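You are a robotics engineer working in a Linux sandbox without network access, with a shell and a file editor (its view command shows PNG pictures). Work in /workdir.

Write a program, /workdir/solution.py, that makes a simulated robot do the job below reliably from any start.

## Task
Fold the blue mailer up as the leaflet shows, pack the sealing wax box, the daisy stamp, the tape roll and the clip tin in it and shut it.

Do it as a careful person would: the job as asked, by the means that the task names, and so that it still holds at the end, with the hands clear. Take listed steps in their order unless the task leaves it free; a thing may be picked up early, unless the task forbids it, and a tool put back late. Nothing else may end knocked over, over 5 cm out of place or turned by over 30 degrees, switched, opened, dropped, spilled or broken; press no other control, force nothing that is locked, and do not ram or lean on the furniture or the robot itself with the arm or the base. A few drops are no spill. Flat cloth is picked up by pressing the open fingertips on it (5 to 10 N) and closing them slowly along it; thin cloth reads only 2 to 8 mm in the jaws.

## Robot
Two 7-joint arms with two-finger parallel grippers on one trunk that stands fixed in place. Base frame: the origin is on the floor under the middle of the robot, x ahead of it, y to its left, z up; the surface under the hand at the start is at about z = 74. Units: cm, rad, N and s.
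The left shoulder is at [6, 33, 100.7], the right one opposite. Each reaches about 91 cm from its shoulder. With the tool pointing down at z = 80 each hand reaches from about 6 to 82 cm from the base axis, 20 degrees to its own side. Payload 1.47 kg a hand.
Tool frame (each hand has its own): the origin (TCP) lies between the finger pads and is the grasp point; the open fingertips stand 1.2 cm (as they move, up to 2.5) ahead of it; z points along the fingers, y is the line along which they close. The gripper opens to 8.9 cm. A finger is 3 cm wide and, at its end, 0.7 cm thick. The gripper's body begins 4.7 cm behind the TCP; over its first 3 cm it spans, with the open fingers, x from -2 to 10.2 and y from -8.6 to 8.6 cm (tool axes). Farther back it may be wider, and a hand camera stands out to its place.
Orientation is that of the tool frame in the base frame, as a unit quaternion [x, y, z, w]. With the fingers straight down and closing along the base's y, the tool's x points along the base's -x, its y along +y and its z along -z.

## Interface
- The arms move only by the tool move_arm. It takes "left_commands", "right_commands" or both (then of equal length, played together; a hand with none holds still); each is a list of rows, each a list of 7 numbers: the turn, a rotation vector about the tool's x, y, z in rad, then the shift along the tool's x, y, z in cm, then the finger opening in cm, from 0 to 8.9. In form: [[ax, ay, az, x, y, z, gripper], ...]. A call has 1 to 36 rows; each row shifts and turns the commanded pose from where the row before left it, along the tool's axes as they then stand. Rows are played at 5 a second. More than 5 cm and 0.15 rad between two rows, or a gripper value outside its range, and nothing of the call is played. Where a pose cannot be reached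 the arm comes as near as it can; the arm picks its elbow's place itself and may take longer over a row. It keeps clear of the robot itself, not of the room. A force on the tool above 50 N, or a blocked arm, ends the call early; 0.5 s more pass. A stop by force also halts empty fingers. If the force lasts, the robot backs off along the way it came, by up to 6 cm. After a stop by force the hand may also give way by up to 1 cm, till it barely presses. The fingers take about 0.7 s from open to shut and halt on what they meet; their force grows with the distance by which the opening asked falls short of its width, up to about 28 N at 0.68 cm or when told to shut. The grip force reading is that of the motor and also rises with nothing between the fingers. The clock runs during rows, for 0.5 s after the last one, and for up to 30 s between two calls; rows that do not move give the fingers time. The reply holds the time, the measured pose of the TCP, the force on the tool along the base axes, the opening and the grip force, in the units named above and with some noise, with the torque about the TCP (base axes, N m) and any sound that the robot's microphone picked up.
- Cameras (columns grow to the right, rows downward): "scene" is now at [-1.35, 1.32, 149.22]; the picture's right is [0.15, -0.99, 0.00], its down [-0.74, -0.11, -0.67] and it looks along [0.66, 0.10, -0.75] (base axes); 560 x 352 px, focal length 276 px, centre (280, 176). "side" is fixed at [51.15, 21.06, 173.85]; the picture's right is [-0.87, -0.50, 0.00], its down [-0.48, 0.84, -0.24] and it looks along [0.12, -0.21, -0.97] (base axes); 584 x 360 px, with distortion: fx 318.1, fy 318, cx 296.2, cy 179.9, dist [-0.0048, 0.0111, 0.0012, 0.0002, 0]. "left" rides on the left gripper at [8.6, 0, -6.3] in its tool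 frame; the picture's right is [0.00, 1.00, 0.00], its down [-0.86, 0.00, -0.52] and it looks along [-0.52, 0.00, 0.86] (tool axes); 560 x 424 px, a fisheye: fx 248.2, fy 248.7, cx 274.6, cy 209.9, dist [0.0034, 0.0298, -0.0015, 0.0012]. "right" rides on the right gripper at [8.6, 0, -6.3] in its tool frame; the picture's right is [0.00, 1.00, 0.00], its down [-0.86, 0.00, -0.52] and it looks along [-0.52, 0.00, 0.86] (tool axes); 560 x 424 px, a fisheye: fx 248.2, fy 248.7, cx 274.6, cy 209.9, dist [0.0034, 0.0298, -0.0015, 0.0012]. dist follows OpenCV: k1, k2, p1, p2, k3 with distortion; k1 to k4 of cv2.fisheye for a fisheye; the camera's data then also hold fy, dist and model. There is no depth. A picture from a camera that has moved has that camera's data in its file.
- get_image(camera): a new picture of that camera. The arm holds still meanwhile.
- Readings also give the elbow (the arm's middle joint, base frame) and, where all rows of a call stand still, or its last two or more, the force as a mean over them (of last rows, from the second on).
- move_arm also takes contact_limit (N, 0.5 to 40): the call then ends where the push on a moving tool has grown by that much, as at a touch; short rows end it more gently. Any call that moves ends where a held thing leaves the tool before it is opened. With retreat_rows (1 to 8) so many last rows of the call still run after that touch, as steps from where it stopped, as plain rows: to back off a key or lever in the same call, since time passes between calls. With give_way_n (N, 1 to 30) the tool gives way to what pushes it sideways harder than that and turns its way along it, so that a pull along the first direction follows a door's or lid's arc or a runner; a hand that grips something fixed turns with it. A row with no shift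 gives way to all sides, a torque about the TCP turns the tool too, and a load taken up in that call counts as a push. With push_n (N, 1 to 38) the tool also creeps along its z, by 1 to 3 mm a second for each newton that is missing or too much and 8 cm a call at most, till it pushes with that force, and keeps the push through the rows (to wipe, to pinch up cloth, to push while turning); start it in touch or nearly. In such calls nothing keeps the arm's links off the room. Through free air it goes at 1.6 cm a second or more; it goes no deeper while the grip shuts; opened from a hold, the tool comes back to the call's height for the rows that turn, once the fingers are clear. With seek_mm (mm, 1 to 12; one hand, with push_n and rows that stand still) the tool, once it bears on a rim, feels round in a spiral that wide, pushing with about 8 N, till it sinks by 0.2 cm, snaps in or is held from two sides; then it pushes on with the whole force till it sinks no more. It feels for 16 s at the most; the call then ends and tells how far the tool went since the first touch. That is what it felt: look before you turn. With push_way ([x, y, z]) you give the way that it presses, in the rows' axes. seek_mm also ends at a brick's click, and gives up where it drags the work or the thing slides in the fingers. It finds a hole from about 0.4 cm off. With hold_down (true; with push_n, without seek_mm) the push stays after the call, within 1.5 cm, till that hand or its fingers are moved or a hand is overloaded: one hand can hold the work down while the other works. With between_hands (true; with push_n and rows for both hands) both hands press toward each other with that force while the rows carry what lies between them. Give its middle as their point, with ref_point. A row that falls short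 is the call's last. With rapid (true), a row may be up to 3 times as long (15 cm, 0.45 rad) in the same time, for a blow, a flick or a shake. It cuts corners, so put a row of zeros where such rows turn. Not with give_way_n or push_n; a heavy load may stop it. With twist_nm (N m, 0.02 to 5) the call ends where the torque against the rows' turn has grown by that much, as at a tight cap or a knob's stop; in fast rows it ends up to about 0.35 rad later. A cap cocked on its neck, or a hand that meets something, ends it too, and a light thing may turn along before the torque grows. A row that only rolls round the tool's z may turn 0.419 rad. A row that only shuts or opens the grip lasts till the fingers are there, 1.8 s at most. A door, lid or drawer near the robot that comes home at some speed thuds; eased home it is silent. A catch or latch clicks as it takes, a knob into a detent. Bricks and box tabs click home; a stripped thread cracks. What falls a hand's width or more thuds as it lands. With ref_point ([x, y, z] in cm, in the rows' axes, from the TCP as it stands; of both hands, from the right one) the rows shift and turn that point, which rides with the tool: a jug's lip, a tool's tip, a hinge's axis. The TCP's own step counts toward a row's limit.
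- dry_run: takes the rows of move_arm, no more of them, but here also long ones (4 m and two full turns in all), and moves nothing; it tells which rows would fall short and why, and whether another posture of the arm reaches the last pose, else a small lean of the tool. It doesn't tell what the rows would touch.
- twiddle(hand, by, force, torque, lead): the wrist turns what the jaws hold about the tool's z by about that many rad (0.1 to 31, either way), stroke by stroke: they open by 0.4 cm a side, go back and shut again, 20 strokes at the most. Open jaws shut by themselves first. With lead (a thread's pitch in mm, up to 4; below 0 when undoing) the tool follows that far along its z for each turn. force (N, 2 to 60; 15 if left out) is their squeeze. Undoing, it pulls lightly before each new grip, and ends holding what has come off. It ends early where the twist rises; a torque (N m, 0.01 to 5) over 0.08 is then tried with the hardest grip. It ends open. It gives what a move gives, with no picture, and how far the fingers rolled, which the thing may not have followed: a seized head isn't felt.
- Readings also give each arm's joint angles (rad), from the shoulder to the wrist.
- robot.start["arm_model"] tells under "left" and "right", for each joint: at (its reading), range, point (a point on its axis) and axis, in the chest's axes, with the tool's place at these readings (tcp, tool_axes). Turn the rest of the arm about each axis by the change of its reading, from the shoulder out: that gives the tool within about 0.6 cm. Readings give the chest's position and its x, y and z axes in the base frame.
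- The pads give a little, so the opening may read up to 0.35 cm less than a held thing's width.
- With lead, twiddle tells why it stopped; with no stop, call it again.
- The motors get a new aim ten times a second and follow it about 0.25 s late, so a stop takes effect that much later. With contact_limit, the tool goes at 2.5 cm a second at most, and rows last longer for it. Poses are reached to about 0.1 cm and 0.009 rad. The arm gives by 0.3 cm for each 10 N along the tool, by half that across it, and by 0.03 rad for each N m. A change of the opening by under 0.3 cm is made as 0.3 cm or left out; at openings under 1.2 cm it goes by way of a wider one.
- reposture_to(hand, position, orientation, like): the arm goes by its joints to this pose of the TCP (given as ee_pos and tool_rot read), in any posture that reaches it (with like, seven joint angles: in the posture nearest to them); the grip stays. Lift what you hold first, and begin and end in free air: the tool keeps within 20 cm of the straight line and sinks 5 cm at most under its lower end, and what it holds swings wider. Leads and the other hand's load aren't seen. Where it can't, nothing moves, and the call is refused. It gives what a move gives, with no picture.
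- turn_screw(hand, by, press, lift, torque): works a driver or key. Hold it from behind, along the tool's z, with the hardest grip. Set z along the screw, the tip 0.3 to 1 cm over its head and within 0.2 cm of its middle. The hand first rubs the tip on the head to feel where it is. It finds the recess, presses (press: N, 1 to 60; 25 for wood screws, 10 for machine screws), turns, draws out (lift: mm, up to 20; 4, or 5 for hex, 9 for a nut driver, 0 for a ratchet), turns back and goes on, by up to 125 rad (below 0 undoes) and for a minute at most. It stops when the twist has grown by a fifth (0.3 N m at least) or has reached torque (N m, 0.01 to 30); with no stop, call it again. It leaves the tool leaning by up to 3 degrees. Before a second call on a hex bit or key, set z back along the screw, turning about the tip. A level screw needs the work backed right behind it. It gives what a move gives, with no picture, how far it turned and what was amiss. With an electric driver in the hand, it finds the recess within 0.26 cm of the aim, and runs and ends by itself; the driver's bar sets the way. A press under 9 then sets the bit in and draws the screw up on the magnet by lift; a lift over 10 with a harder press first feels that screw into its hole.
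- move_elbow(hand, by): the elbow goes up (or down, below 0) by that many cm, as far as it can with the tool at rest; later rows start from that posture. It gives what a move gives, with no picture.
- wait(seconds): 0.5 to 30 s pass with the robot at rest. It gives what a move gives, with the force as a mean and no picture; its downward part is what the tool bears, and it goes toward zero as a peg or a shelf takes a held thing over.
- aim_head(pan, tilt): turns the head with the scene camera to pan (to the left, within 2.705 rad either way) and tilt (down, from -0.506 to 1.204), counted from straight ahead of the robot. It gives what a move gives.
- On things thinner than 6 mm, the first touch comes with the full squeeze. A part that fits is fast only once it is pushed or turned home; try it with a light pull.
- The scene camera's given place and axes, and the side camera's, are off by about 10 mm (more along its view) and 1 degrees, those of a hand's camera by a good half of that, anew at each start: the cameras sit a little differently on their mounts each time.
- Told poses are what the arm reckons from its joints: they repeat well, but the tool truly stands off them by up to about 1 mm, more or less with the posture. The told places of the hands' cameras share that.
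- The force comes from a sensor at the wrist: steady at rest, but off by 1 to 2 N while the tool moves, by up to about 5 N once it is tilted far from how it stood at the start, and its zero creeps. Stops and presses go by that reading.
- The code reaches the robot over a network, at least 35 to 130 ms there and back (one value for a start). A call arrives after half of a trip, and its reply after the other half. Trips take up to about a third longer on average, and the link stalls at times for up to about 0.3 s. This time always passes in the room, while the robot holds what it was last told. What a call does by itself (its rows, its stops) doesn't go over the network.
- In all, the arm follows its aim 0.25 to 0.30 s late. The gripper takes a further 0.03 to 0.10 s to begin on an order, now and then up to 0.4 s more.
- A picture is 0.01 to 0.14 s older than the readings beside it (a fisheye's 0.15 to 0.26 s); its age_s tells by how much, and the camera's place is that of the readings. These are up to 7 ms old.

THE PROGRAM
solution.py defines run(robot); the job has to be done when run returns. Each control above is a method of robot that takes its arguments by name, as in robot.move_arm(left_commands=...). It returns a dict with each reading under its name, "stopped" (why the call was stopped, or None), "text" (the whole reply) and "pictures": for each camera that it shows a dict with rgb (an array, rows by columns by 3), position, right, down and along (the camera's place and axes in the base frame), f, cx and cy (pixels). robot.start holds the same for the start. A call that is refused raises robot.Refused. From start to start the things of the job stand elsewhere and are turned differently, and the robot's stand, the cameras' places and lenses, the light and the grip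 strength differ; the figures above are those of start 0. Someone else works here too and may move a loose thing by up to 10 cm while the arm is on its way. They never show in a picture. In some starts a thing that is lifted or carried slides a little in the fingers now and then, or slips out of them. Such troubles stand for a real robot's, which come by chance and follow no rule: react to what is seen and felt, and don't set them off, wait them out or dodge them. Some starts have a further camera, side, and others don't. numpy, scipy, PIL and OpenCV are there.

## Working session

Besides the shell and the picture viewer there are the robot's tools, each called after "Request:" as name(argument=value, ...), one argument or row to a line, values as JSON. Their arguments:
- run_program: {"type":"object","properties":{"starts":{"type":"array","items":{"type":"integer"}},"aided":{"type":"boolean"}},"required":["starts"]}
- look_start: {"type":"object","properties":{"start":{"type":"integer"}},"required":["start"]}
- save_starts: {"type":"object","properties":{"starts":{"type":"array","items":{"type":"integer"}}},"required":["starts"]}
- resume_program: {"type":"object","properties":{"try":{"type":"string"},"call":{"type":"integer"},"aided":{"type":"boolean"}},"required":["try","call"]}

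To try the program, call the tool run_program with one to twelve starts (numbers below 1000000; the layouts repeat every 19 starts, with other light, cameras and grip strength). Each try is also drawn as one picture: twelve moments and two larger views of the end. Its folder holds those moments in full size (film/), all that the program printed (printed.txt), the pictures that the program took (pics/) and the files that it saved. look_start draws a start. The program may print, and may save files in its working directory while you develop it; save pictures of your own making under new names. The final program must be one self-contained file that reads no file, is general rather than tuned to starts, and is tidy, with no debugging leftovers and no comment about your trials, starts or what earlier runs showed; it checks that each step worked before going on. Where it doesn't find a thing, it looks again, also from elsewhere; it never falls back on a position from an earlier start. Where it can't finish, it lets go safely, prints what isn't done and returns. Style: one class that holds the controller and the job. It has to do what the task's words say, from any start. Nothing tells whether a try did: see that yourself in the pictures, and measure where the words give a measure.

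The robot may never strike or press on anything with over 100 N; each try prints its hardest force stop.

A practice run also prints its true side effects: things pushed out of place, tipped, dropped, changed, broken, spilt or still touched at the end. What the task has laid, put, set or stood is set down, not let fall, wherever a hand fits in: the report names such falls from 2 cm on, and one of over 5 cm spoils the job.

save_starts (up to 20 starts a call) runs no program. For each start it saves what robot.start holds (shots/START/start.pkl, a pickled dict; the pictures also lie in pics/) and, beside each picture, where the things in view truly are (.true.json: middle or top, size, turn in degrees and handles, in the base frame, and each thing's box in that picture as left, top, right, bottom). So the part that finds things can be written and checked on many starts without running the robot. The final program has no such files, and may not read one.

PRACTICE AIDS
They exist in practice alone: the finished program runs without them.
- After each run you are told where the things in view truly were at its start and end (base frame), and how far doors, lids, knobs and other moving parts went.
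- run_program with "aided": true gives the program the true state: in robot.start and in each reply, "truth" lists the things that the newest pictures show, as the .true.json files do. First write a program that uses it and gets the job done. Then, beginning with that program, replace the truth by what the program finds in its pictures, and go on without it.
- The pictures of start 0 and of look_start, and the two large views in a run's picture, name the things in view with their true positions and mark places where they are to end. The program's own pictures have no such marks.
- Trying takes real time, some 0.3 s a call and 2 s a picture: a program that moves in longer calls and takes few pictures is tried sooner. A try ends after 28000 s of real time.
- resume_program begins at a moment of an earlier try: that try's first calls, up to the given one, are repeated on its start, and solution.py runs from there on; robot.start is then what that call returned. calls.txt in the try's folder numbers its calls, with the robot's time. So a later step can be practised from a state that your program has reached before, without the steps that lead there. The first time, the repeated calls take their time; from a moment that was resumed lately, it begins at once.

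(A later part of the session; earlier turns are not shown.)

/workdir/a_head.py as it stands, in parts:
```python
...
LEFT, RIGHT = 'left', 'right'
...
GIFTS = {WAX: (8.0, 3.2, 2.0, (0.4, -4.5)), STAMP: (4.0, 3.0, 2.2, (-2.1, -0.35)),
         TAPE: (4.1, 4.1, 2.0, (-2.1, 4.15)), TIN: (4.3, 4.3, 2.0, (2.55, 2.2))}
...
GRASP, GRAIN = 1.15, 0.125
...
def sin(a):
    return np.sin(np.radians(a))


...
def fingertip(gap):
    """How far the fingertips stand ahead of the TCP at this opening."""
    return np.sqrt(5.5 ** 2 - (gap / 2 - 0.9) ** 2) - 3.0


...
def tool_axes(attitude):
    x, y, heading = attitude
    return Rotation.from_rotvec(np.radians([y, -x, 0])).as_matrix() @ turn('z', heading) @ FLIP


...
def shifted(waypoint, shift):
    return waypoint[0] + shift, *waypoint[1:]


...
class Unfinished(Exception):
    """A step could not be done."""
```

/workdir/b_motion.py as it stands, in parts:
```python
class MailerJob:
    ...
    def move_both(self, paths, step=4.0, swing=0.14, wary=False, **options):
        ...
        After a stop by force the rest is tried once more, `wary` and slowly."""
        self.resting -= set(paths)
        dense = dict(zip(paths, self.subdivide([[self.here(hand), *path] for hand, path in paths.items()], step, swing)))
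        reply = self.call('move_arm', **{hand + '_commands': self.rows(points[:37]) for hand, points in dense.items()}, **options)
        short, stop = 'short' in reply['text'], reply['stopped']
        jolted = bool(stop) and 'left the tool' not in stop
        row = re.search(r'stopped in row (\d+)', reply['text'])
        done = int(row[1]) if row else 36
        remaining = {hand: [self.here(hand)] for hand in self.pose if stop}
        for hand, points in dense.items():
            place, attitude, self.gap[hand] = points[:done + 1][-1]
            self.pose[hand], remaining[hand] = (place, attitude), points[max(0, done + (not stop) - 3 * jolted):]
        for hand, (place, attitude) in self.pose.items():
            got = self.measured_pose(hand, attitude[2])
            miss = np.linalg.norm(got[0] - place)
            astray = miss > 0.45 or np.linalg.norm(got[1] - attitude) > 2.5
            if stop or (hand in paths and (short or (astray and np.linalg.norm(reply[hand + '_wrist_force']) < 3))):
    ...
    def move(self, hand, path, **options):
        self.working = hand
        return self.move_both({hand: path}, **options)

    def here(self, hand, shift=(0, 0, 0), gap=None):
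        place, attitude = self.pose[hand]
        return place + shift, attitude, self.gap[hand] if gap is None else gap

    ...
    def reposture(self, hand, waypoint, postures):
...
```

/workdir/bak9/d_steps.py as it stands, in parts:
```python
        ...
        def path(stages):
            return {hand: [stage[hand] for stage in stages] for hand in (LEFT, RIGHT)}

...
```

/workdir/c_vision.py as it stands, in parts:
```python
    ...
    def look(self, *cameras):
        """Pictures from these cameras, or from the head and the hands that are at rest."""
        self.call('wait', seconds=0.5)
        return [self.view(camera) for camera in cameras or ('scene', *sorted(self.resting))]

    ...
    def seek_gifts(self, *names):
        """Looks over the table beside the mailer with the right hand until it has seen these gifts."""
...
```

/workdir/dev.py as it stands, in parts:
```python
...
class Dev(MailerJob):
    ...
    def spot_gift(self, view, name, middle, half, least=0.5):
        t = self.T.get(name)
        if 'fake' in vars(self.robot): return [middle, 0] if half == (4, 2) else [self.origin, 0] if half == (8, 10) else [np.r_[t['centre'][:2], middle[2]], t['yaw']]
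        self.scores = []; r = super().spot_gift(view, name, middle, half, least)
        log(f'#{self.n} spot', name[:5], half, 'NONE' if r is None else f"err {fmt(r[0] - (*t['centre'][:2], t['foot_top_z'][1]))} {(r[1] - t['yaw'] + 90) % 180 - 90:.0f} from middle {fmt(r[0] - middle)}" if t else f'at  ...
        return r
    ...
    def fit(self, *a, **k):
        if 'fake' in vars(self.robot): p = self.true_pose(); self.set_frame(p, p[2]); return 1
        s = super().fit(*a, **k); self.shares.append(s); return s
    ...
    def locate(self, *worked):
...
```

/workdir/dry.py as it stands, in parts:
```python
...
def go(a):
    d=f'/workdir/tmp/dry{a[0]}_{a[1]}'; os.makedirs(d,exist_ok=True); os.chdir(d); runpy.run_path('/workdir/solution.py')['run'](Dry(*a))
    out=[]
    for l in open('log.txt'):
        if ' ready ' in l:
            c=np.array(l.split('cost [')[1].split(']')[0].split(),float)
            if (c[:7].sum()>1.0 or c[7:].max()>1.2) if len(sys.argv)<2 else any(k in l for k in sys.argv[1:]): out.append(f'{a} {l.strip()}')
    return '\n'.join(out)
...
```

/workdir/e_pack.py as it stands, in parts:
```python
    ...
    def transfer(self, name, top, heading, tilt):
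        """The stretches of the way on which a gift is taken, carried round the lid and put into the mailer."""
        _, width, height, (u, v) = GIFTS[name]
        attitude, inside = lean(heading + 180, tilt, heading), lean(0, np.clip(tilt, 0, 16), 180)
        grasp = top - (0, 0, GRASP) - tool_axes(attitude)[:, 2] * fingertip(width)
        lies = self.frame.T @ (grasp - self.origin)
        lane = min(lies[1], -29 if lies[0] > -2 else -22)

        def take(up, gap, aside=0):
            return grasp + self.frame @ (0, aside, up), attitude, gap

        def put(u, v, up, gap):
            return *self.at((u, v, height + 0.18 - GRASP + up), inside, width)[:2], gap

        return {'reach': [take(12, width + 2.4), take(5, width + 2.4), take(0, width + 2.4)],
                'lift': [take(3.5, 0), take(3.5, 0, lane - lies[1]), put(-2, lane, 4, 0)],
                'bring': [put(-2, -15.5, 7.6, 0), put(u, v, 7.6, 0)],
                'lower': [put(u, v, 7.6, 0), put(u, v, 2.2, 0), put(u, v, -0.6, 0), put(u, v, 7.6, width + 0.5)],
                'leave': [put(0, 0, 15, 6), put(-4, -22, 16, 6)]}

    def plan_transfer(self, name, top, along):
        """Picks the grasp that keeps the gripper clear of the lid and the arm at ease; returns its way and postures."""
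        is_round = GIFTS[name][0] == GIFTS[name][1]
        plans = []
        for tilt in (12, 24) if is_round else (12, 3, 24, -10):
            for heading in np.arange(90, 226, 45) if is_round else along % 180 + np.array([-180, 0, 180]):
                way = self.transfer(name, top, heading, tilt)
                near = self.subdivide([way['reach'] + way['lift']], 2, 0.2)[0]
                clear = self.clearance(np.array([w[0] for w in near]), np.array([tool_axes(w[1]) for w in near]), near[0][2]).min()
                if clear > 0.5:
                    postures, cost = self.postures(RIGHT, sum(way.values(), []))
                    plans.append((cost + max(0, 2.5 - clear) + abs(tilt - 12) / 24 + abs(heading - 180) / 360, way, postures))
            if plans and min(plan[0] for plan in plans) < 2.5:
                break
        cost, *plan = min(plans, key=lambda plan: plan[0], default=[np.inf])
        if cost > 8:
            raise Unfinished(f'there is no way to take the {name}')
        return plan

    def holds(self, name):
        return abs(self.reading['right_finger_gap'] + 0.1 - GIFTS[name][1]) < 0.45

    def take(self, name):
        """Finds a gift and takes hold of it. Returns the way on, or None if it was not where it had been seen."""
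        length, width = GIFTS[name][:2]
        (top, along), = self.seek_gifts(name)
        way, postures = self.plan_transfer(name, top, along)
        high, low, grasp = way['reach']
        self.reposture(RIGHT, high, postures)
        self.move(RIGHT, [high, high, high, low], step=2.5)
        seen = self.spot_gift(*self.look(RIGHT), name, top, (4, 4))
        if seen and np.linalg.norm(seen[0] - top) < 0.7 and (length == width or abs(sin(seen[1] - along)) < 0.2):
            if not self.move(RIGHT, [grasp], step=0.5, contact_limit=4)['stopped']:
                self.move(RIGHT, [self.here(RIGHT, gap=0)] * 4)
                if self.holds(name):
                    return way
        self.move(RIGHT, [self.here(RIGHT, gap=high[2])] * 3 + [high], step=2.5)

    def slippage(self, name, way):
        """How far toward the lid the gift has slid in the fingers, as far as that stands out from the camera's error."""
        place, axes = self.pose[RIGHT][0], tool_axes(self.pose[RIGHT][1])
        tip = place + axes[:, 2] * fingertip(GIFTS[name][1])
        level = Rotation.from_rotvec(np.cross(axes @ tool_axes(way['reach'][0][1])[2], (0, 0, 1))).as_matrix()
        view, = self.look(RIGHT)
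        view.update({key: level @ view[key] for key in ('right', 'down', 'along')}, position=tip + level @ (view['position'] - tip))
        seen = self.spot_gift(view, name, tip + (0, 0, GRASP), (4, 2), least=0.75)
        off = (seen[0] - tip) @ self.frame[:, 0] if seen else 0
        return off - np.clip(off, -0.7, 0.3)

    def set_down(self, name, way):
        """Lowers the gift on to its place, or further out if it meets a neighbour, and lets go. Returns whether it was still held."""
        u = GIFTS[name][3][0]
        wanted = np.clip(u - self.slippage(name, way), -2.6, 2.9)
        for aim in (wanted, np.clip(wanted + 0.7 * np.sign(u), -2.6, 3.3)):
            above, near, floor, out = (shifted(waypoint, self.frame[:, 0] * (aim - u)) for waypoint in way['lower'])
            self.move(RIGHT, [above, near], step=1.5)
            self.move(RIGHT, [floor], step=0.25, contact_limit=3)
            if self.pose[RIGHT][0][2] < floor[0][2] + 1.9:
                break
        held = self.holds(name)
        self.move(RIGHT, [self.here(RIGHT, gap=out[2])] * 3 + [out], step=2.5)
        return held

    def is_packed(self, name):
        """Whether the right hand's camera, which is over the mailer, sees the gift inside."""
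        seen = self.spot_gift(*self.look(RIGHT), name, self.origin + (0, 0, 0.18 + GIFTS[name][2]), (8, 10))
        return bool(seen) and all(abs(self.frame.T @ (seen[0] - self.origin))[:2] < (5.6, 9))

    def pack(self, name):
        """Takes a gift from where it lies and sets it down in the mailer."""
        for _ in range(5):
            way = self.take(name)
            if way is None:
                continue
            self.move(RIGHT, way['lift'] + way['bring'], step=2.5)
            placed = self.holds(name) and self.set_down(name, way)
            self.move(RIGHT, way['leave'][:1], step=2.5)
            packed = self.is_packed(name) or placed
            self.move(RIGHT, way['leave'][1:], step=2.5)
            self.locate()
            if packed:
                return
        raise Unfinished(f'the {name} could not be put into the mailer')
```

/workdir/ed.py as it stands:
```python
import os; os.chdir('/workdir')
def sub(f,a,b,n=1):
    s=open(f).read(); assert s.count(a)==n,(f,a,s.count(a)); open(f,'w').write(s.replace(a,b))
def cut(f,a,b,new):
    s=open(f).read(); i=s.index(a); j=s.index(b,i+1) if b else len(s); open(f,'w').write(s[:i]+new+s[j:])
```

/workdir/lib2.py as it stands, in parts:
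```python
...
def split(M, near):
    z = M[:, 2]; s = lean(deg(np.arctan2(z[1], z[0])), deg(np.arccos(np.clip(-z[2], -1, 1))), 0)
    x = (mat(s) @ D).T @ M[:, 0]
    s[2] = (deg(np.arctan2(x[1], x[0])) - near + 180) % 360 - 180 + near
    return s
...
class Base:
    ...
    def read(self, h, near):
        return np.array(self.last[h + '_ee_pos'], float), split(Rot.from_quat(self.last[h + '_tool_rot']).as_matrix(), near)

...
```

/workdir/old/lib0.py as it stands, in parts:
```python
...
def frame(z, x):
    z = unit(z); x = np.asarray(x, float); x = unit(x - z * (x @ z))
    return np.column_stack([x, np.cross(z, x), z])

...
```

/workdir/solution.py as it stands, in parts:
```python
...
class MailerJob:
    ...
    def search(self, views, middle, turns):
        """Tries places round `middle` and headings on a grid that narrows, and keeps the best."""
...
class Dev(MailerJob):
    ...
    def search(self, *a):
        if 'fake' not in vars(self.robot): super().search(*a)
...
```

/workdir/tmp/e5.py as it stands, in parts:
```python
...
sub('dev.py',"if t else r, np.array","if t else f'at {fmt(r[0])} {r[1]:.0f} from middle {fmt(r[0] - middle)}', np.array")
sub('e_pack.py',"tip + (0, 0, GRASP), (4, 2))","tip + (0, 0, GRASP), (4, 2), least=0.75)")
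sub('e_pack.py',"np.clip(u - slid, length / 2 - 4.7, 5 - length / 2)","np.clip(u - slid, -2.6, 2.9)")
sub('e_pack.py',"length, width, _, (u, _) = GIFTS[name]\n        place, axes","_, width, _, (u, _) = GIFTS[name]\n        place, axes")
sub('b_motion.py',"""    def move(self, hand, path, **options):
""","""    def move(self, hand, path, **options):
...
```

```bash
cd /workdir; sed -n '/^#244/,/^#282/p' runs/062_start110/log.txt | cut -c1-170; python3 - <<'E'
from PIL import Image, ImageDraw
import glob,os
fs=[f for f in sorted(glob.glob('runs/062_start110/pics/*right.png')) if 235<int(os.path.basename(f)[:3])<345]
print([os.path.basename(f)[:3] for f in fs])
M=Image.new('RGB',(420*4,318*((len(fs)+3)//4)))
for i,f in enumerate(fs):
    im=Image.open(f).convert('RGB').rotate(180).resize((420,318)); ImageDraw.Draw(im).text((5,5),os.path.basename(f),fill=(255,255,0)); M.paste(im,((i%4)*420,(i//4)*318))
M.save('tmp/a.png')
E
```

```text
#244 locate [57.0 17.0 0.1] [0.95] {} t=480
#245 seek_gifts ready r [-0.1 0.5 0.7 1.4 -0.3 1.3 -2.6] off 0.0 cost [0.0 0.0 0.0 0.0 0.0 0.0 0.0 0.1 0.4] 
#247 spot tape  (22, 26) at [67.9 -4.9 76.4] 3 from middle [1.9 5.6 0.0] [0.92 0.92 0.92] None
#248 take ready r [0.0 0.7 0.6 1.4 -0.6 1.0 -2.4] off 0.0 cost [0.0 1.4 0.0 0.0 0.0 0.0 0.0 0.2 0.6] 
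#249 take: R[10.9 -22.0 6.8] F[0.9 0.1 -0.3] g6.48 |  
#251 spot tape  (4, 4) at [67.8 -4.9 76.4] 0 from middle [-0.1 -0.0 0.0] [0.96 0.96 0.96 0.96] None
#252 take: R[10.9 -22.0 1.7] F[0.3 0.1 -0.2] g6.48 |  
#253 take: R[11.0 -22.0 1.3] F[0.6 -0.0 -0.2] g4.03 |  
#254 pack: R[5.6 -29.1 4.9] F[0.8 0.7 -0.1] |  
   !! stopped in row 8 (right hand): the held thing left the tool; the commanded pose is now the measured one []
#255 pack: L[-4.9 18.9 30.5] F[-0.6 0.0 -0.3] g2.47 R[-1.7 4.2 8.5] F[0.0 0.8 -0.9] |  
#256 pack: R[-0.1 0.0 16.2] F[0.5 0.1 -0.1] g6.0 |  
#258 spot tape  (8, 10) NONE [] None
#259 pack: R[-4.1 -22.0 17.3] F[0.4 0.1 -0.4] g6.0 |  
#261 locate [56.9 17.0 -0.6] [0.99] {} t=507
#262 seek_gifts ready r [-0.2 0.5 0.8 1.4 -0.4 1.4 -2.5] off 0.0 cost [0.0 0.0 0.0 0.0 0.0 0.0 0.0 0.1 0.4] 
#264 spot tape  (22, 26) at [66.7 -12.5 76.4] 3 from middle [0.7 -2.0 0.0] [0.94 0.94] None
#265 take ready r [-0.1 0.6 0.6 1.6 -0.5 0.9 -2.5] off 0.0 cost [0.0 1.5 0.0 0.0 0.0 0.0 0.0 0.2 0.5] 
#266 take: R[10.0 -29.4 6.6] F[0.7 0.2 0.2] g6.53 |  
#268 spot tape  (4, 4) at [66.6 -12.4 76.4] 3 from middle [-0.1 0.1 0.0] [0.96 0.96 0.96 0.96] None
#269 take: R[10.1 -29.5 1.7] F[0.6 -0.3 0.0] g6.53 |  
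#270 take: R[10.2 -29.5 1.3] F[0.6 -0.3 0.0] g4.01 |  
#271 pack: R[-1.7 4.2 8.5] F[0.4 -0.2 -0.4] g4.01 |  
#273 spot tape  (4, 2) at [54.7 21.3 83.8] -2 from middle [-0.5 0.2 0.0] [0.9  0.73 0.9  0.9 ] None
#274 set_down: R[-1.1 4.1 3.1] F[0.3 0.1 -0.2] g4.01 |  
#275 set_down: R[-1.1 4.2 1.6] F[0.6 -0.2 0.5] g4.01 |  
   !! stopped in row 9 (right hand): the force on the tool changed by as much as was asked; the commanded pose now lies on the row's line, as far along as the tool got []
#276 set_down: R[-1.3 4.1 8.6] F[0.4 0.2 -0.4] g4.63 |  
#277 pack: R[-0.2 -0.1 16.4] F[0.6 0.3 -0.2] g6.05 |  
#279 spot tape  (8, 10) at [55.8 21.2 76.2] 0 from middle [-1.1 4.3 0.0] [0.87] None
#280 pack: R[-4.2 -22.0 17.3] F[0.8 -0.1 -0.3] g6.05 |  
#282 locate [56.9 17.0 -0.6] [0.99] {} t=539
['239', '245', '251', '258', '262', '267', '274', '281', '285', '292', '299', '303', '308', '315', '321', '325', '330', '337', '344']
```

View /workdir/tmp/a.png

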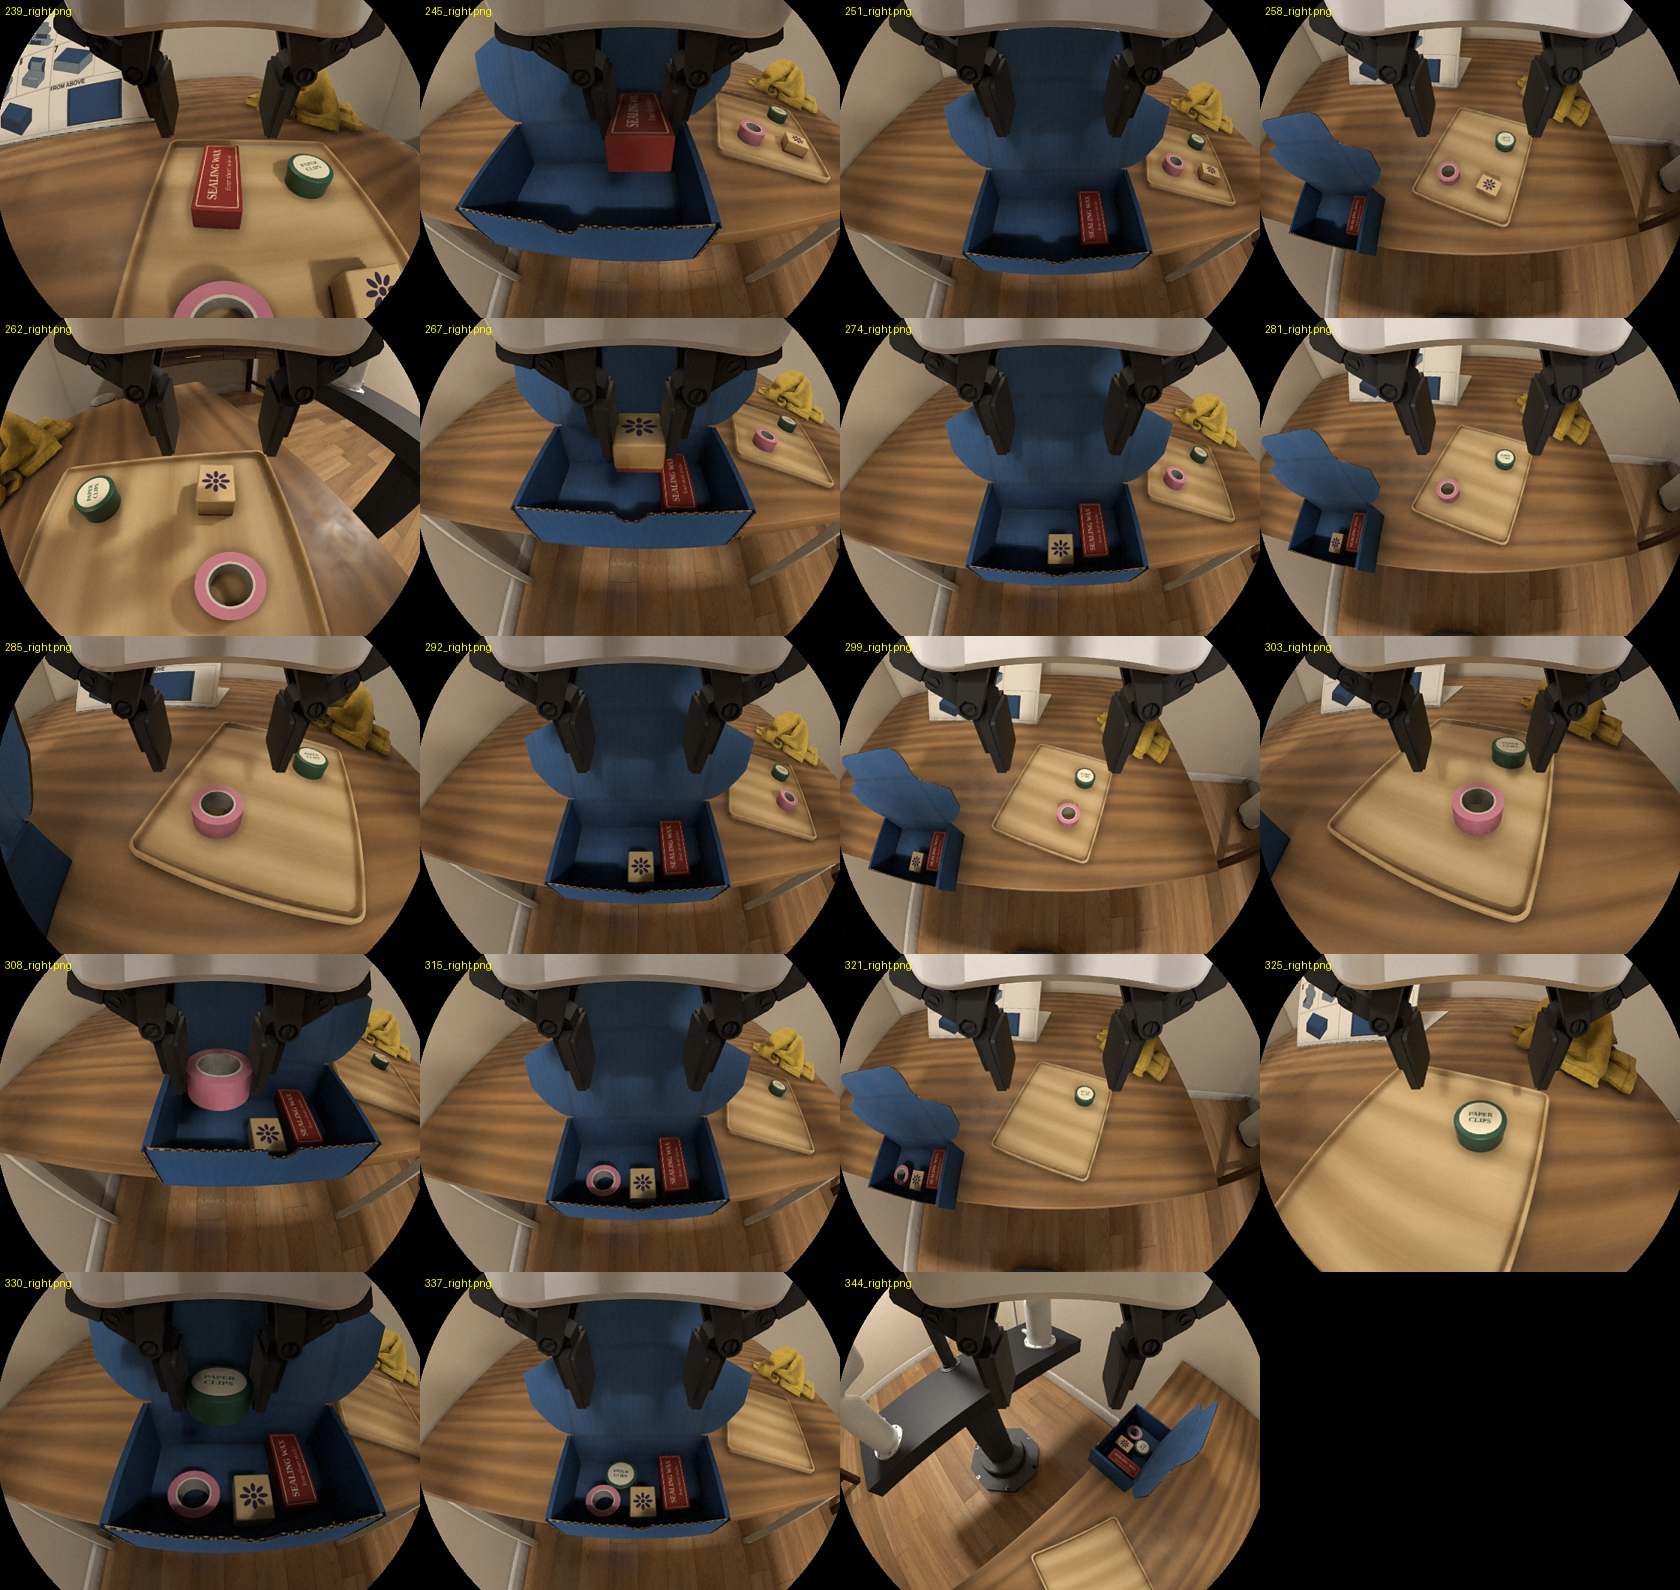

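```bash
cd /workdir; PYTHONPATH=. python3 - <<'E'
from ed import *
sub('b_motion.py', "remaining = {hand: [self.here(hand)] for hand in self.pose if stop}", "remaining = {hand: [self.here(hand)] for hand in self.pose if stop and hand not in self.resting}")
sub('e_pack.py', """                'lift': [take(3.5, 0), take(3.5, 0, lane - lies[1]), put(-2, lane, 4, 0)],
                'bring': [put(-2, -15.5, 7.6, 0), put(u, v, 7.6, 0)],
                'lower': [put(u, v, 7.6, 0), put(u, v, 2.2, 0), put(u, v, -0.6, 0), put(u, v, 7.6, width + 0.5)],
""", """                'lift': [take(3.5, 0), take(3.5, 0, lane - lies[1]), put(-1, lane, 4, 0)],
                'bring': [put(-1, -14, 9, 0), put(u, v, 9, 0)],
                'lower': [put(u, v, 8.5, 0), put(u, v, 2.6, 0), put(u, v, -0.6, 0), put(u, v, 7.6, width + 0.5)],
""")
sub('e_pack.py', '"""Picks the grasp that keeps the gripper clear of the lid and the arm at ease; returns its way and postures."""',
 '"""Picks the grasp (top, heading, tilt) that keeps the gripper clear of the lid and the arm at ease, and postures for it."""')
sub('e_pack.py', """                    plans.append((cost + max(0, 2.5 - clear) + abs(tilt - 12) / 24 + abs(heading - 180) / 360, way, postures))
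""", """                    cost += max(0, 2.5 - clear) + abs(tilt - 12) / 24 + abs(heading - 180) / 360
                    plans.append((cost, (top, heading, tilt), postures))
""")
cut('e_pack.py', "    def take(self, name):", "    def is_packed", '''    def take(self, name):
        """Finds a gift and takes hold of it. Returns the grasp, or None if the gift was not where it had been seen."""
        length, width = GIFTS[name][:2]
        (top, along), = self.seek_gifts(name)
        grasp, postures = self.plan_transfer(name, top, along)
        high, low, round_it = self.transfer(name, *grasp)['reach']
        self.reposture(RIGHT, high, postures)
        self.move(RIGHT, [high, high, high, low], step=2.5)
        seen = self.spot_gift(*self.look(RIGHT), name, top, (4, 4))
        if seen and np.linalg.norm(seen[0] - top) < 0.7 and (length == width or abs(sin(seen[1] - along)) < 0.2):
            if not self.move(RIGHT, [round_it], step=0.5, contact_limit=4)['stopped']:
                self.move(RIGHT, [self.here(RIGHT, gap=0)] * 4)
                if self.holds(name):
                    return grasp
        self.move(RIGHT, [self.here(RIGHT, gap=high[2])] * 3 + [high], step=2.5)
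        return None

    def slippage(self, view, name, taken):
        """How far toward the lid a gift has slid in the fingers since it was `taken`, beyond the camera's own error."""
        place, axes = self.pose[RIGHT][0], tool_axes(self.pose[RIGHT][1])
        tip = place + axes[:, 2] * fingertip(GIFTS[name][1])
        level = Rotation.from_rotvec(np.cross(axes @ tool_axes(taken[1])[2], (0, 0, 1))).as_matrix()
        view = dict(view, position=tip + level @ (view['position'] - tip), **{key: level @ view[key] for key in ('right', 'down', 'along')})
        seen = self.spot_gift(view, name, tip + (0, 0, GRASP), (4, 2), least=0.75)
        off = (seen[0] - tip) @ self.frame[:, 0] if seen else 0
        return off - np.clip(off, -0.7, 0.3)

    def set_down(self, name, grasp):
        """Looks at the mailer and at the held gift, lowers it until it touches (further out if that is too soon) and lets go.

        Returns whether the gift was still held when it touched."""
        view, = self.look(RIGHT)
        if self.fit([view]) < 0.6:
            self.locate()
        way, u = self.transfer(name, *grasp), GIFTS[name][3][0]
        wanted = np.clip(u - self.slippage(view, name, way['reach'][0]), -2.6, 2.9)
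        for aim in (wanted, np.clip(wanted + 0.7 * np.sign(u), -2.6, 3.3)):
            above, near, floor, out = (shifted(waypoint, self.frame[:, 0] * (aim - u)) for waypoint in way['lower'])
            self.move(RIGHT, [above, near], step=1.5)
            self.move(RIGHT, [floor], step=0.25, contact_limit=3)
            if self.pose[RIGHT][0][2] < floor[0][2] + 1.9:
                break
        held = self.holds(name)
        self.move(RIGHT, [self.here(RIGHT, gap=out[2])] * 3 + [out], step=2.5)
        return held

''')
cut('e_pack.py', "    def pack(self, name):", None, '''    def pack(self, name):
        """Takes a gift from where it lies and sets it down in the mailer; one that slips out is sought and taken again."""
        for _ in range(5):
            grasp = self.take(name)
            if grasp is None:
                continue
            way = self.transfer(name, *grasp)
            self.move(RIGHT, way['lift'] + way['bring'], step=2.5)
            placed = self.holds(name) and self.set_down(name, grasp)
            over, beside = self.transfer(name, *grasp)['leave']
            self.move(RIGHT, [over], step=2.5)
            packed = self.is_packed(name) or placed
            self.move(RIGHT, [beside], step=2.5)
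            self.locate()
            if packed:
                return
        raise Unfinished(f'the {name} could not be put into the mailer')
''')
E
cat exp.py dry.py | head -60; ./mk; S='[(47.8,12),(52.8,29)]' python3 dry.py 2>&1 | tail -20
```

```text
LAST = 'shut'
"""kinematic dry run: python3 dry.py edge Y [grep]"""
import sys,os,pickle,numpy as np,runpy,inspect,time
os.environ['OMP_NUM_THREADS']='1'
from scipy.spatial.transform import Rotation as Rot
from kin import *
A=arms(0)
class Dry:
    class Refused(Exception): pass
    def __init__(s,edge,Y):
        st=pickle.load(open('/workdir/shots/0/start.pkl','rb')); s.fake=1; s.pics=st['pictures']; s.lid=0; s.edge=edge; s.Y=Y; s.box=[edge+12,Y+1,12]
        s.q={h:np.array(st[h+'_joint angles']) for h in A}
        s.g={h:8.9 for h in A}; s.cmd={h:A[h].fk(s.q[h])[:2] for h in A}; s.start={**st,**s.reply()}
    def reply(s):
        r={'stopped':None,'text':'clock click','clock':0,'pictures':{},'truth':[{'name':'blue mailer','centre':[s.box[0],s.box[1],74.1],'yaw':s.box[2]-90,'tilt':0},{'name':'blue mailer lid','now':s.lid}]+[{'name':n,'centre':[62+4*(i%2*2-1),s.Y-37.5+5*(i//2*2-1),75.4],'foot_top_z':[74.4,76.4],'yaw':20,'tilt':0} for i,n in enumerate(('sealing wax box','daisy stamp','tape roll','clip tin'))]}
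        for h in A:
            p,M=s.cmd[h]; r.update({h+'_ee_pos':list(p),h+'_tool_rot':list(Rot.from_matrix(M).as_quat()),h+'_wrist_force':[0,0,0],h+'_finger_gap':s.g[h],h+'_gripper_force':0,h+'_joint angles':list(s.q[h])})
        return r
    def move_arm(s,left_commands=None,right_commands=None,**kw):
        st=inspect.stack(0); names=[f.function for f in st]
        for h,rows in (('left',left_commands),('right',right_commands)):
            p,M=s.cmd[h]
            for r in rows or []:
                assert np.linalg.norm(r[:3])<=.15 and np.linalg.norm(r[3:6])<=5
                p=p+M@np.array(r[3:6]); M=M@Rot.from_rotvec(r[:3]).as_matrix(); s.g[h]=r[6]
                s.q[h],e,_=A[h].ik(s.q[h],p,M)
                if e>.3: print('   short',names[3:6],h,round(e,1))
                if 'feel_table' in names and 'contact_limit' in kw and (p[0]>s.edge-1.1 if h=='right' else p[2]<76.7):
                    s.cmd[h]=(p,M); return dict(s.reply(),stopped='force')
            s.cmd[h]=(p,M)
        fr=[f.frame.f_locals for f in st if f.function in('slide','carry') and 'x' in f.frame.f_locals]
        if 'lower_lid' in names: s.lid=41
        if 'bend_tuck' in names: s.lid=56
        if fr: s.box=[fr[0]['x'],fr[0]['y'],fr[0]['heading']]
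        return s.reply()
    def reposture_to(s,hand,position,orientation,like):
        s.cmd[hand]=(np.array(position,float),Rot.from_quat(orientation).as_matrix()); s.q[hand]=A[hand].ik(like,*s.cmd[hand])[0]
        return s.reply()
    def get_image(s,camera): return {'truth':s.reply()['truth'],'pictures':s.pics}
    def aim_head(s,**k): return s.reply()
    def wait(s,seconds): return s.reply()
def go(a):
    d=f'/workdir/tmp/dry{a[0]}_{a[1]}'; os.makedirs(d,exist_ok=True); os.chdir(d); runpy.run_path('/workdir/solution.py')['run'](Dry(*a))
    out=[]
    for l in open('log.txt'):
        if ' ready ' in l:
            c=np.array(l.split('cost [')[1].split(']')[0].split(),float)
            if (c[:7].sum()>1.0 or c[7:].max()>1.2) if len(sys.argv)<2 else any(k in l for k in sys.argv[1:]): out.append(f'{a} {l.strip()}')
    return '\n'.join(out)
if __name__=='__main__':
    from multiprocessing import Pool
    print('cost: miss room ease wall inner low other | in out')
    with Pool(2) as P: print('\n'.join(P.map(go,eval(os.environ.get('S','[(47.8,12),(47.8,31),(47.8,18),(47.8,25),(52.8,25),(52.8,29)]')),1)))
cost: miss room ease wall inner low other | in out
The mailer is folded, packed and shut.
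The mailer is folded, packed and shut.
(47.8, 12) #93 fold_ear ready r [0.1 0.7 0.2 1.5 0.8 1.1 0.1] off 0.0 cost [0.0 0.0 0.0 0.0 0.0 0.0 0.0 1.3 0.4]
(47.8, 12) #101 fold_ear ready r [0.8 -0.1 0.0 2.5 0.2 0.2 0.8] off 0.0 cost [0.0 0.0 1.1 0.0 0.0 0.0 0.0 0.2 0.2]
(47.8, 12) #122 ready_for_side ready r [-0.7 -0.6 1.7 2.6 0.2 0.2 1.0] off 0.0 cost [0.1 1.5 1.2 0.0 0.5 0.0 0.0 0.7 0.6]
(47.8, 12) #163 ready_for_side ready l [0.1 0.2 -0.2 2.4 1.3 0.8 -1.3] off 0.0 cost [0.0 0.0 0.8 0.0 0.0 0.0 0.4 0.4 0.5]
(47.8, 12) #188 take ready r [-0.5 0.5 0.6 1.7 -0.3 1.3 -0.1] off 0.0 cost [0.0 1.5 0.0 0.0 0.0 0.0 0.0 0.1 0.4]
(47.8, 12) #211 take ready r [-0.3 0.8 0.5 1.2 -0.4 1.5 -0.1] off 0.0 cost [0.0 1.5 0.0 0.0 0.0 0.0 0.0 0.1 0.4]
(47.8, 12) #234 take ready r [-0.7 0.4 1.1 2.0 -0.7 1.0 -1.6] off 0.0 cost [0.0 1.5 0.1 0.0 0.0 0.0 0.0 0.1 0.6]
(47.8, 12) #256 take ready r [-0.7 0.8 1.2 1.7 -0.9 1.0 -2.4] off 0.0 cost [1.1 1.5 0.0 0.0 0.0 0.0 0.0 0.1 7.6]
(52.8, 29) #62 fold_back ready l [0.2 0.3 -0.1 2.0 0.0 0.6 -1.5] off 0.0 cost [0.0 0.5 0.7 0.0 0.0 0.0 0.0 0.3 0.5]
(52.8, 29) #63 fold_back ready r [-0.2 0.5 0.5 1.8 1.2 0.9 -0.5] off 0.0 cost [0.0 0.0 0.4 0.0 0.0 0.0 0.8 0.4 0.4]
(52.8, 29) #188 take ready r [0.4 0.5 -0.1 1.5 0.1 1.3 -0.0] off 0.0 cost [0.0 1.1 0.3 0.0 0.0 0.0 0.0 0.1 0.4]
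(52.8, 29) #232 take ready r [-0.3 0.6 1.0 1.8 -0.8 1.0 -2.1] off 0.0 cost [0.0 0.7 0.7 0.0 0.1 0.0 0.0 0.2 0.6]
(52.8, 29) #254 take ready r [0.0 0.6 0.6 1.7 -0.8 0.7 -2.1] off 0.0 cost [0.0 1.3 0.8 0.0 0.1 0.0 0.0 0.2 0.5]
```

```bash
cd /workdir; ./mk 062_start103 pack_gifts; tail -c 600 solution.py | head -3 | cut -c1-100
```

```text
runs/062_start103 == pack_gifts after call 198
RpbmeUj5QoaB5oLJCMB3dvcmtpbmeUaCyMBm9yaWdpbpRoCmgNSwCFlGgPh5RSlChLAUsDhZRoF4lDGO0L3xK0UUxAN6x7flKKME
```

Request:
resume_program(
  try="062_start103",
  call=198,
  aided=true,
)

```text
start 103: the program ran to its end; ended at 715 s after 164 calls; force stops 0; side effects: none; picture: runs/063_start103/film.png
truly, at the start (base frame, cm): blue mailer middle [61.8, 27.6, 74.1], turned -95.0 degrees; sealing wax box middle [71.7, -6.7, 75.4], turned 1.0 degrees; blue mailer inside top [62.2, 27.5, 74.2], turned -95.0 degrees; daisy stamp middle [61.8, -15.5, 75.5], turned -92.0 degrees; tape roll middle [61.2, -7.5, 75.4], turned -85.0 degrees; clip tin middle [72.8, -14.6, 75.4], turned -70.0 degrees; blue mailer front wall middle [53.4, 28.2, 74.1], turned to -0.0 degrees (shut 90.0, open 0.0); blue mailer right front ear middle [52.6, 17.0, 74.1], turned to -0.0 degrees (shut 90.0, open 0.0); blue mailer left front ear middle [54.4, 39.5, 74.1], turned to -0.0 degrees (shut 90.0, open 0.0); blue mailer right outer wall middle [60.8, 15.7, 74.1], turned to -0.0 degrees (shut 90.0, open 0.0); blue mailer right wall top middle [60.6, 12.6, 74.1], turned to 0.0 degrees (shut 90.0, open 0.0); blue mailer right inner wall middle [60.3, 9.6, 74.1], turned to 0.0 degrees (shut 90.0, open 0.0); blue mailer left outer wall middle [62.7, 39.5, 74.1], turned to -0.0 degrees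 (shut 90.0, open 0.0); blue mailer left wall top middle [63.0, 42.5, 74.1], turned to 0.0 degrees (shut 90.0, open 0.0); blue mailer back wall middle [70.2, 26.9, 74.1], turned to -0.0 degrees (shut 90.0, open 0.0); blue mailer right back ear middle [69.1, 15.6, 74.1], turned to 0.0 degrees (shut 90.0, open 0.0)
truly, at the end (base frame, cm): blue mailer middle [61.9, 16.4, 74.1], turned -90.0 degrees; sealing wax box middle [62.7, 11.8, 75.2], turned 1.0 degrees; blue mailer inside top [62.3, 16.4, 74.2], turned -90.0 degrees; daisy stamp middle [59.5, 15.8, 75.3], turned 0.0 degrees; tape roll middle [59.8, 20.6, 75.2], turned -84.0 degrees; clip tin middle [64.5, 18.5, 75.2], turned -71.0 degrees; blue mailer right wall top middle [61.8, 7.5, 79.8], turned to 88.5 degrees (shut 90.0, open 0.0); blue mailer left wall top middle [61.9, 25.2, 79.8], turned to 88.9 degrees (shut 90.0, open 0.0); blue mailer right front ear middle [58.6, 7.5, 76.8], turned to 89.5 degrees (shut 90.0, open 0.0); blue mailer left front ear middle [58.7, 25.2, 76.8], turned to 89.5 degrees (shut 90.0, open 0.0); blue mailer right lid wing middle [61.8, 8.3, 77.5], turned to 96.1 degrees (shut 90.0, open 0.0); blue mailer right outer wall middle [61.8, 7.3, 77.0], turned to 89.6 degrees (shut 90.0, open 0.0); blue mailer left lid wing middle [61.8, 24.5, 77.5], turned to 93.3 degrees (shut 90.0, open 0.0); blue mailer right inner wall middle [61.8, 7.7, 77.0], turned to 91.7 degrees (shut 90.0, open 0.0); blue mailer left outer wall middle [61.9, 25.5, 77.0], turned to 89.6 degrees (shut 90.0, open 0.0); blue mailer left inner wall middle [61.9, 25.0, 77.0], turned to 91.2 degrees (shut 90.0, open 0.0)
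truly, parts that move: blue mailer front wall turns from 90 (shut) to 0 (open) degrees: -0 at the start, -0 to 157.8 on the way, 89.4 at the end; blue mailer right front ear turns from 90 (shut) to 0 (open) degrees: -0 at the start, -59.9 to 163.7 on the way, 89.5 at the end; blue mailer left front ear turns from 90 (shut) to 0 (open) degrees: -0 at the start, -59.9 to 167.1 on the way, 89.5 at the end; blue mailer right outer wall turns from 90 (shut) to 0 (open) degrees: -0 at the start, -0 to 90.4 on the way, 89.6 at the end; blue mailer right wall top turns from 90 (shut) to 0 (open) degrees: 0 at the start, 0 to 102.5 on the way, 88.5 at the end; blue mailer right inner wall turns from 90 (shut) to 0 (open) degrees: 0 at the start, 0 to 106.8 on the way, 91.7 at the end; blue mailer left outer wall turns from 90 (shut) to 0 (open) degrees: -0 at the start, -0 to 90.4 on the way, 89.6 at the end; blue mailer left wall top turns from 90 (shut) to 0 (open) degrees: 0 at the start, 0 to 102.4 on the way, 88.9 at the end
The mailer is folded, packed and shut.
```

```bash
cd /workdir; sed -n '1,/fold_lid_wings/p' runs/063_start103/log.txt | grep -E "pack|set_down|spot .*\(4, 2\)|!!|gifts \[" | cut -c1-190
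```

```text
== pack_gifts after call 198
#208 pack: R[0.4 -4.5 10.1] F[0.1 0.4 -0.6] g3.11 | [0.1 -0.2 0.1] y1 t0 front 91 <seali tool[-0.1 -0.1 3.6] t10>
#210 spot seali (4, 2) NONE [0.58 0.58 0.58] ([57.3, 11.9, 83.1], -1.0, 10)
#211 set_down: R[0.4 -4.6 3.5] F[0.1 0.2 -0.6] g3.11 | [0.1 -0.2 0.1] y0 t0 Lwall top 89 <seali tool[-0.0 -0.0 3.5] t10>
#212 set_down: R[0.5 -4.6 2.8] F[-0.2 0.1 0.4] g3.11 | [0.2 -0.1 0.1] y0 t0 Linner 91 <seali tool[-0.1 -0.0 3.5] t9>
   !! stopped in row 6 (right hand): the force on the tool changed by as much as was asked; the commanded pose now lies on the row's line, as far along as the tool got []
#213 set_down: R[1.0 -4.4 3.6] F[-0.0 0.4 -0.4] g3.11 | [0.2 -0.1 0.1] y0 t0  <seali tool[-0.1 -0.1 3.5] t10>
#214 set_down: R[1.1 -4.4 2.8] F[0.3 0.2 0.8] g3.11 | [0.2 -0.1 0.1] y0 t0  <seali tool[0.0 -0.0 3.6] t10>
   !! stopped in row 6 (right hand): the force on the tool changed by as much as was asked; the commanded pose now lies on the row's line, as far along as the tool got []
#215 set_down: R[1.0 -4.6 8.6] F[0.1 0.3 -0.3] g3.73 | [0.2 -0.1 0.1] y0 t0  <seali [57.7 11.9 75.2] t0>
#216 pack: R[-0.2 -0.1 16.4] F[0.2 0.4 0.0] g5.99 | [0.2 -0.1 0.1] y0 t0 
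#219 pack: R[-4.2 -22.0 17.4] F[0.4 0.4 -0.3] g5.99 | [0.2 -0.1 0.1] y0 t0 
#232 pack: R[-2.0 -0.4 10.1] F[0.2 0.4 -0.6] g3.01 | [0.1 -0.2 0.1] y0 t0  <daisy tool[0.0 -0.0 2.5] t0>
#234 spot daisy (4, 2) err [-0.5 0.2 0.2] 0 from middle [-0.4 0.2 0.0] [0.85] ([54.7, 16.2, 84.1], 0.0, 0)
#235 set_down: R[-2.0 -0.4 3.7] F[0.2 0.5 -0.5] g3.01 | [0.1 -0.2 0.1] y0 t0 Lfront ear 90, Louter 90 <daisy tool[-0.0 -0.1 2.5] t0>
#236 set_down: R[-2.0 -0.4 1.5] F[-0.3 0.3 0.5] g3.01 | [0.1 -0.2 0.1] y0 t0  <daisy tool[0.0 -0.1 2.5] t0>
   !! stopped in row 12 (right hand): the force on the tool changed by as much as was asked; the commanded pose now lies on the row's line, as far along as the tool got []
#237 set_down: R[-2.1 -0.4 8.8] F[0.2 0.4 -0.6] g3.47 | [0.1 -0.2 0.1] y0 t0 
#238 pack: R[-0.1 0.1 16.5] F[0.4 0.2 -0.7] g5.99 | [0.1 -0.2 0.1] y0 t0 
#241 pack: R[-4.0 -22.0 17.7] F[0.1 0.5 -0.5] g5.99 | [0.1 -0.2 0.1] y0 t0 
#254 pack: R[-1.9 4.1 10.0] F[0.2 0.5 -0.7] g4.16 | [0.0 -0.2 0.1] y0 t0 Lback ear 90 <tape  tool[-0.1 -0.0 2.2] t0>
#256 spot tape  (4, 2) err [0.2 0.1 0.0] 86 from middle [0.3 0.1 0.0] [0.94 0.77 0.94] ([54.8, 20.7, 84.2], -85.0, 0)
#257 set_down: R[-1.9 4.2 3.6] F[0.4 0.5 -0.5] g4.16 | [0.1 -0.1 0.1] y0 t0  <tape  tool[-0.1 -0.1 2.2] t0>
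#258 set_down: R[-1.9 4.2 1.7] F[0.3 0.2 -0.1] g4.16 | [0.1 -0.1 0.1] y0 t0  <tape  tool[-0.0 -0.1 2.2] t0>
   !! stopped in row 11 (right hand): the force on the tool changed by as much as was asked; the commanded pose now lies on the row's line, as far along as the tool got []
#259 set_down: R[-2.2 4.1 8.6] F[0.6 0.2 -0.9] g4.55 | [0.1 -0.1 0.1] y0 t0  <daisy [54.6 15.8 75.3] t0> <tape  [54.8 20.6 75.2] t0>
#260 pack: R[-0.1 -0.1 16.3] F[0.4 0.3 -0.8] g5.96 | [0.1 -0.1 0.1] y0 t0 
#263 pack: R[-4.2 -22.1 17.3] F[0.6 0.5 -0.2] g5.96 | [0.1 -0.1 0.1] y0 t0 
#276 pack: R[2.6 2.0 9.8] F[0.6 0.4 -0.9] g4.28 | [0.1 -0.2 0.1] y0 t0  <clip  tool[-0.1 -0.1 2.2] t0>
#278 spot clip  (4, 2) err [-0.2 0.1 0.2] 68 from middle [-0.1 -0.2 0.0] [1.   0.99 0.99] ([59.4, 18.5, 84.0], -70.0, 0)
#279 set_down: R[2.7 2.1 3.4] F[0.6 0.6 -0.5] g4.28 | [0.1 -0.2 0.1] y0 t0  <clip  tool[-0.1 -0.1 2.2] t0>
#280 set_down: R[2.8 2.0 1.0] F[0.3 0.3 0.0] g4.28 | [0.1 -0.2 0.1] y0 t0  <clip  tool[-0.1 -0.1 2.2] t0>
   !! stopped in row 12 (right hand): the force on the tool changed by as much as was asked; the commanded pose now lies on the row's line, as far along as the tool got []
#281 set_down: R[2.5 2.2 8.8] F[0.5 0.4 -0.4] g4.84 | [0.1 -0.2 0.1] y0 t0 
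#282 pack: R[-0.2 -0.0 16.3] F[0.7 0.6 -0.3] g6.05 | [0.1 -0.2 0.1] y0 t0 
#285 pack: R[-4.2 -22.0 17.2] F[0.4 0.5 -0.3] g6.05 | [0.1 -0.2 0.1] y0 t0 
gifts [('seali', '[1.2 -4.7 1.2]', 2, 0), ('daisy', '[-2.1 -0.8 1.3]', 1, 0), ('tape ', '[-1.9 4.0 1.2]', -83, 0), ('clip ', '[2.8 1.9 1.2]', -69, 0)]
```

View /workdir/runs/063_start103/film.png

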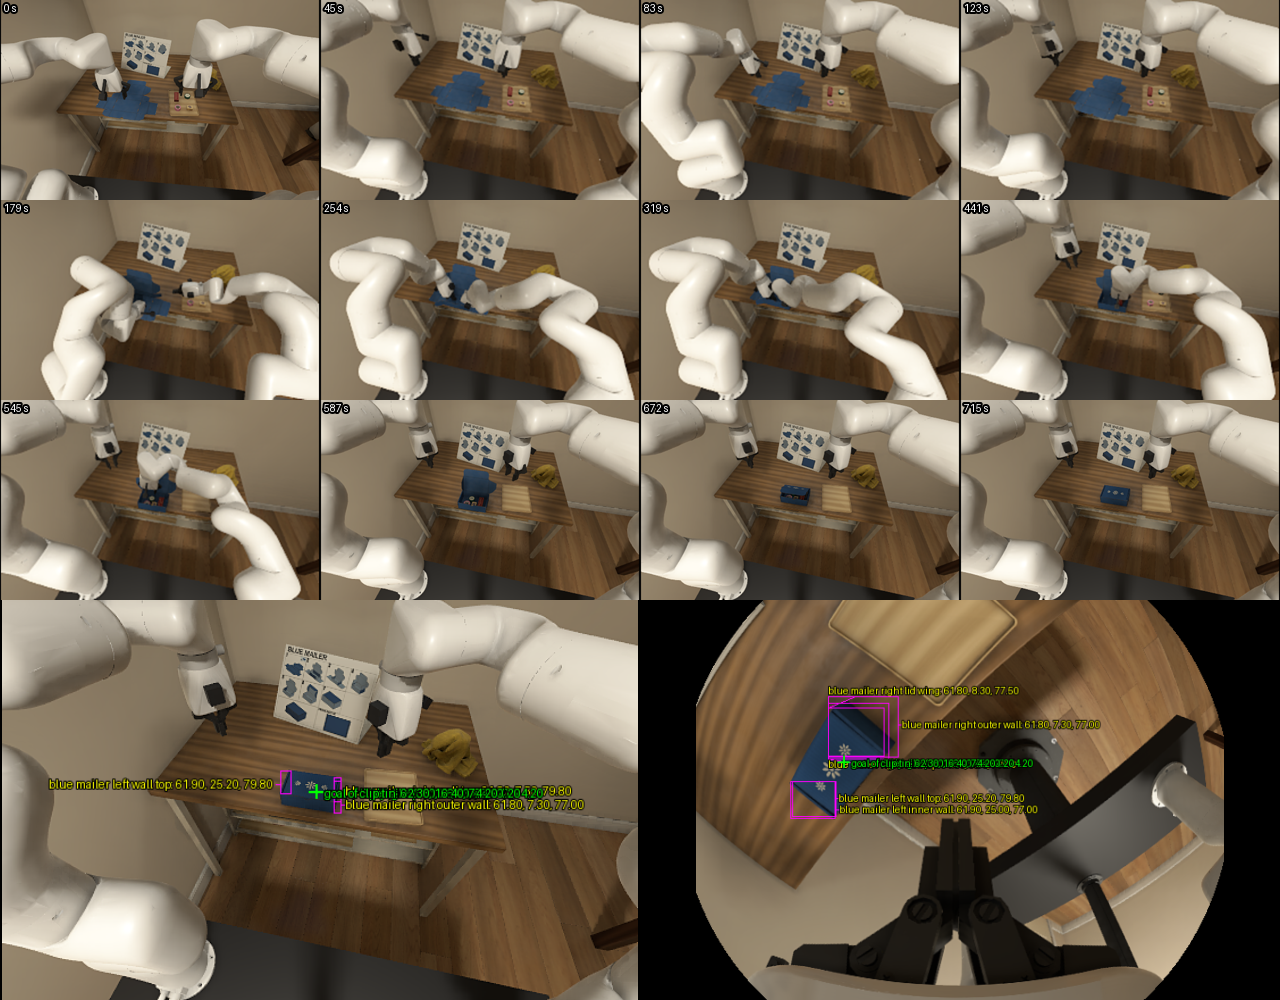

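```bash
cd /workdir; ./final; wc solution.py; python3 -m pyflakes solution.py 2>&1 | head; python3 - <<'E'
import ast,re
src=open('solution.py').read(); t=ast.parse(src)
defs=[n.name for n in ast.walk(t) if isinstance(n,ast.FunctionDef)]
print('unused defs',[d for d in set(defs) if len(re.findall(r'\b'+d+r'\b',src))<2])
for f in ast.walk(t):
    if isinstance(f,ast.FunctionDef):
        st={n.id for n in ast.walk(f) if isinstance(n,ast.Name) and isinstance(n.ctx,ast.Store)}|{a.arg for a in f.args.args}
        ld={n.id for n in ast.walk(f) if isinstance(n,ast.Name) and isinstance(n.ctx,ast.Load)}
        if st-ld-{'_','self'}: print(f.name,st-ld-{'_','self'})
attrs=set(re.findall(r'self\.(\w+)',src)); print('attrs once',[a for a in attrs if len(re.findall(r'\b'+a+r'\b',src))<2])
print('max line',max(map(len,src.split('\n'))), sum(len(l)>130 for l in src.split('\n')))
print([l for l in src.split('\n') if 'print' in l or 'open(' in l or 'truth' in l or re.search(r'#(?! ----)',l)])
E
```

```text
 1309  8491 69969 solution.py
python3.13: No module named pyflakes
unused defs ['__init__']
attrs once []
max line 144 10
['# Joint angles at which each arm points its tool down over the table, with the elbow up.', "# The gifts' length, width and height, and their places (u, v) in the mailer.", "# How far below a gift's top the fingertips take it, and the size of a cell in the maps in which gifts are sought.", '# Spheres (x, y, z in the tool frame, radius) that cover a shut gripper and its camera.', '                print(f\'Stopped: {problem}. Not done: {", ".join(name for name, _ in steps[number:])}.\')', "        print('The mailer is folded, packed and shut.')"]
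```

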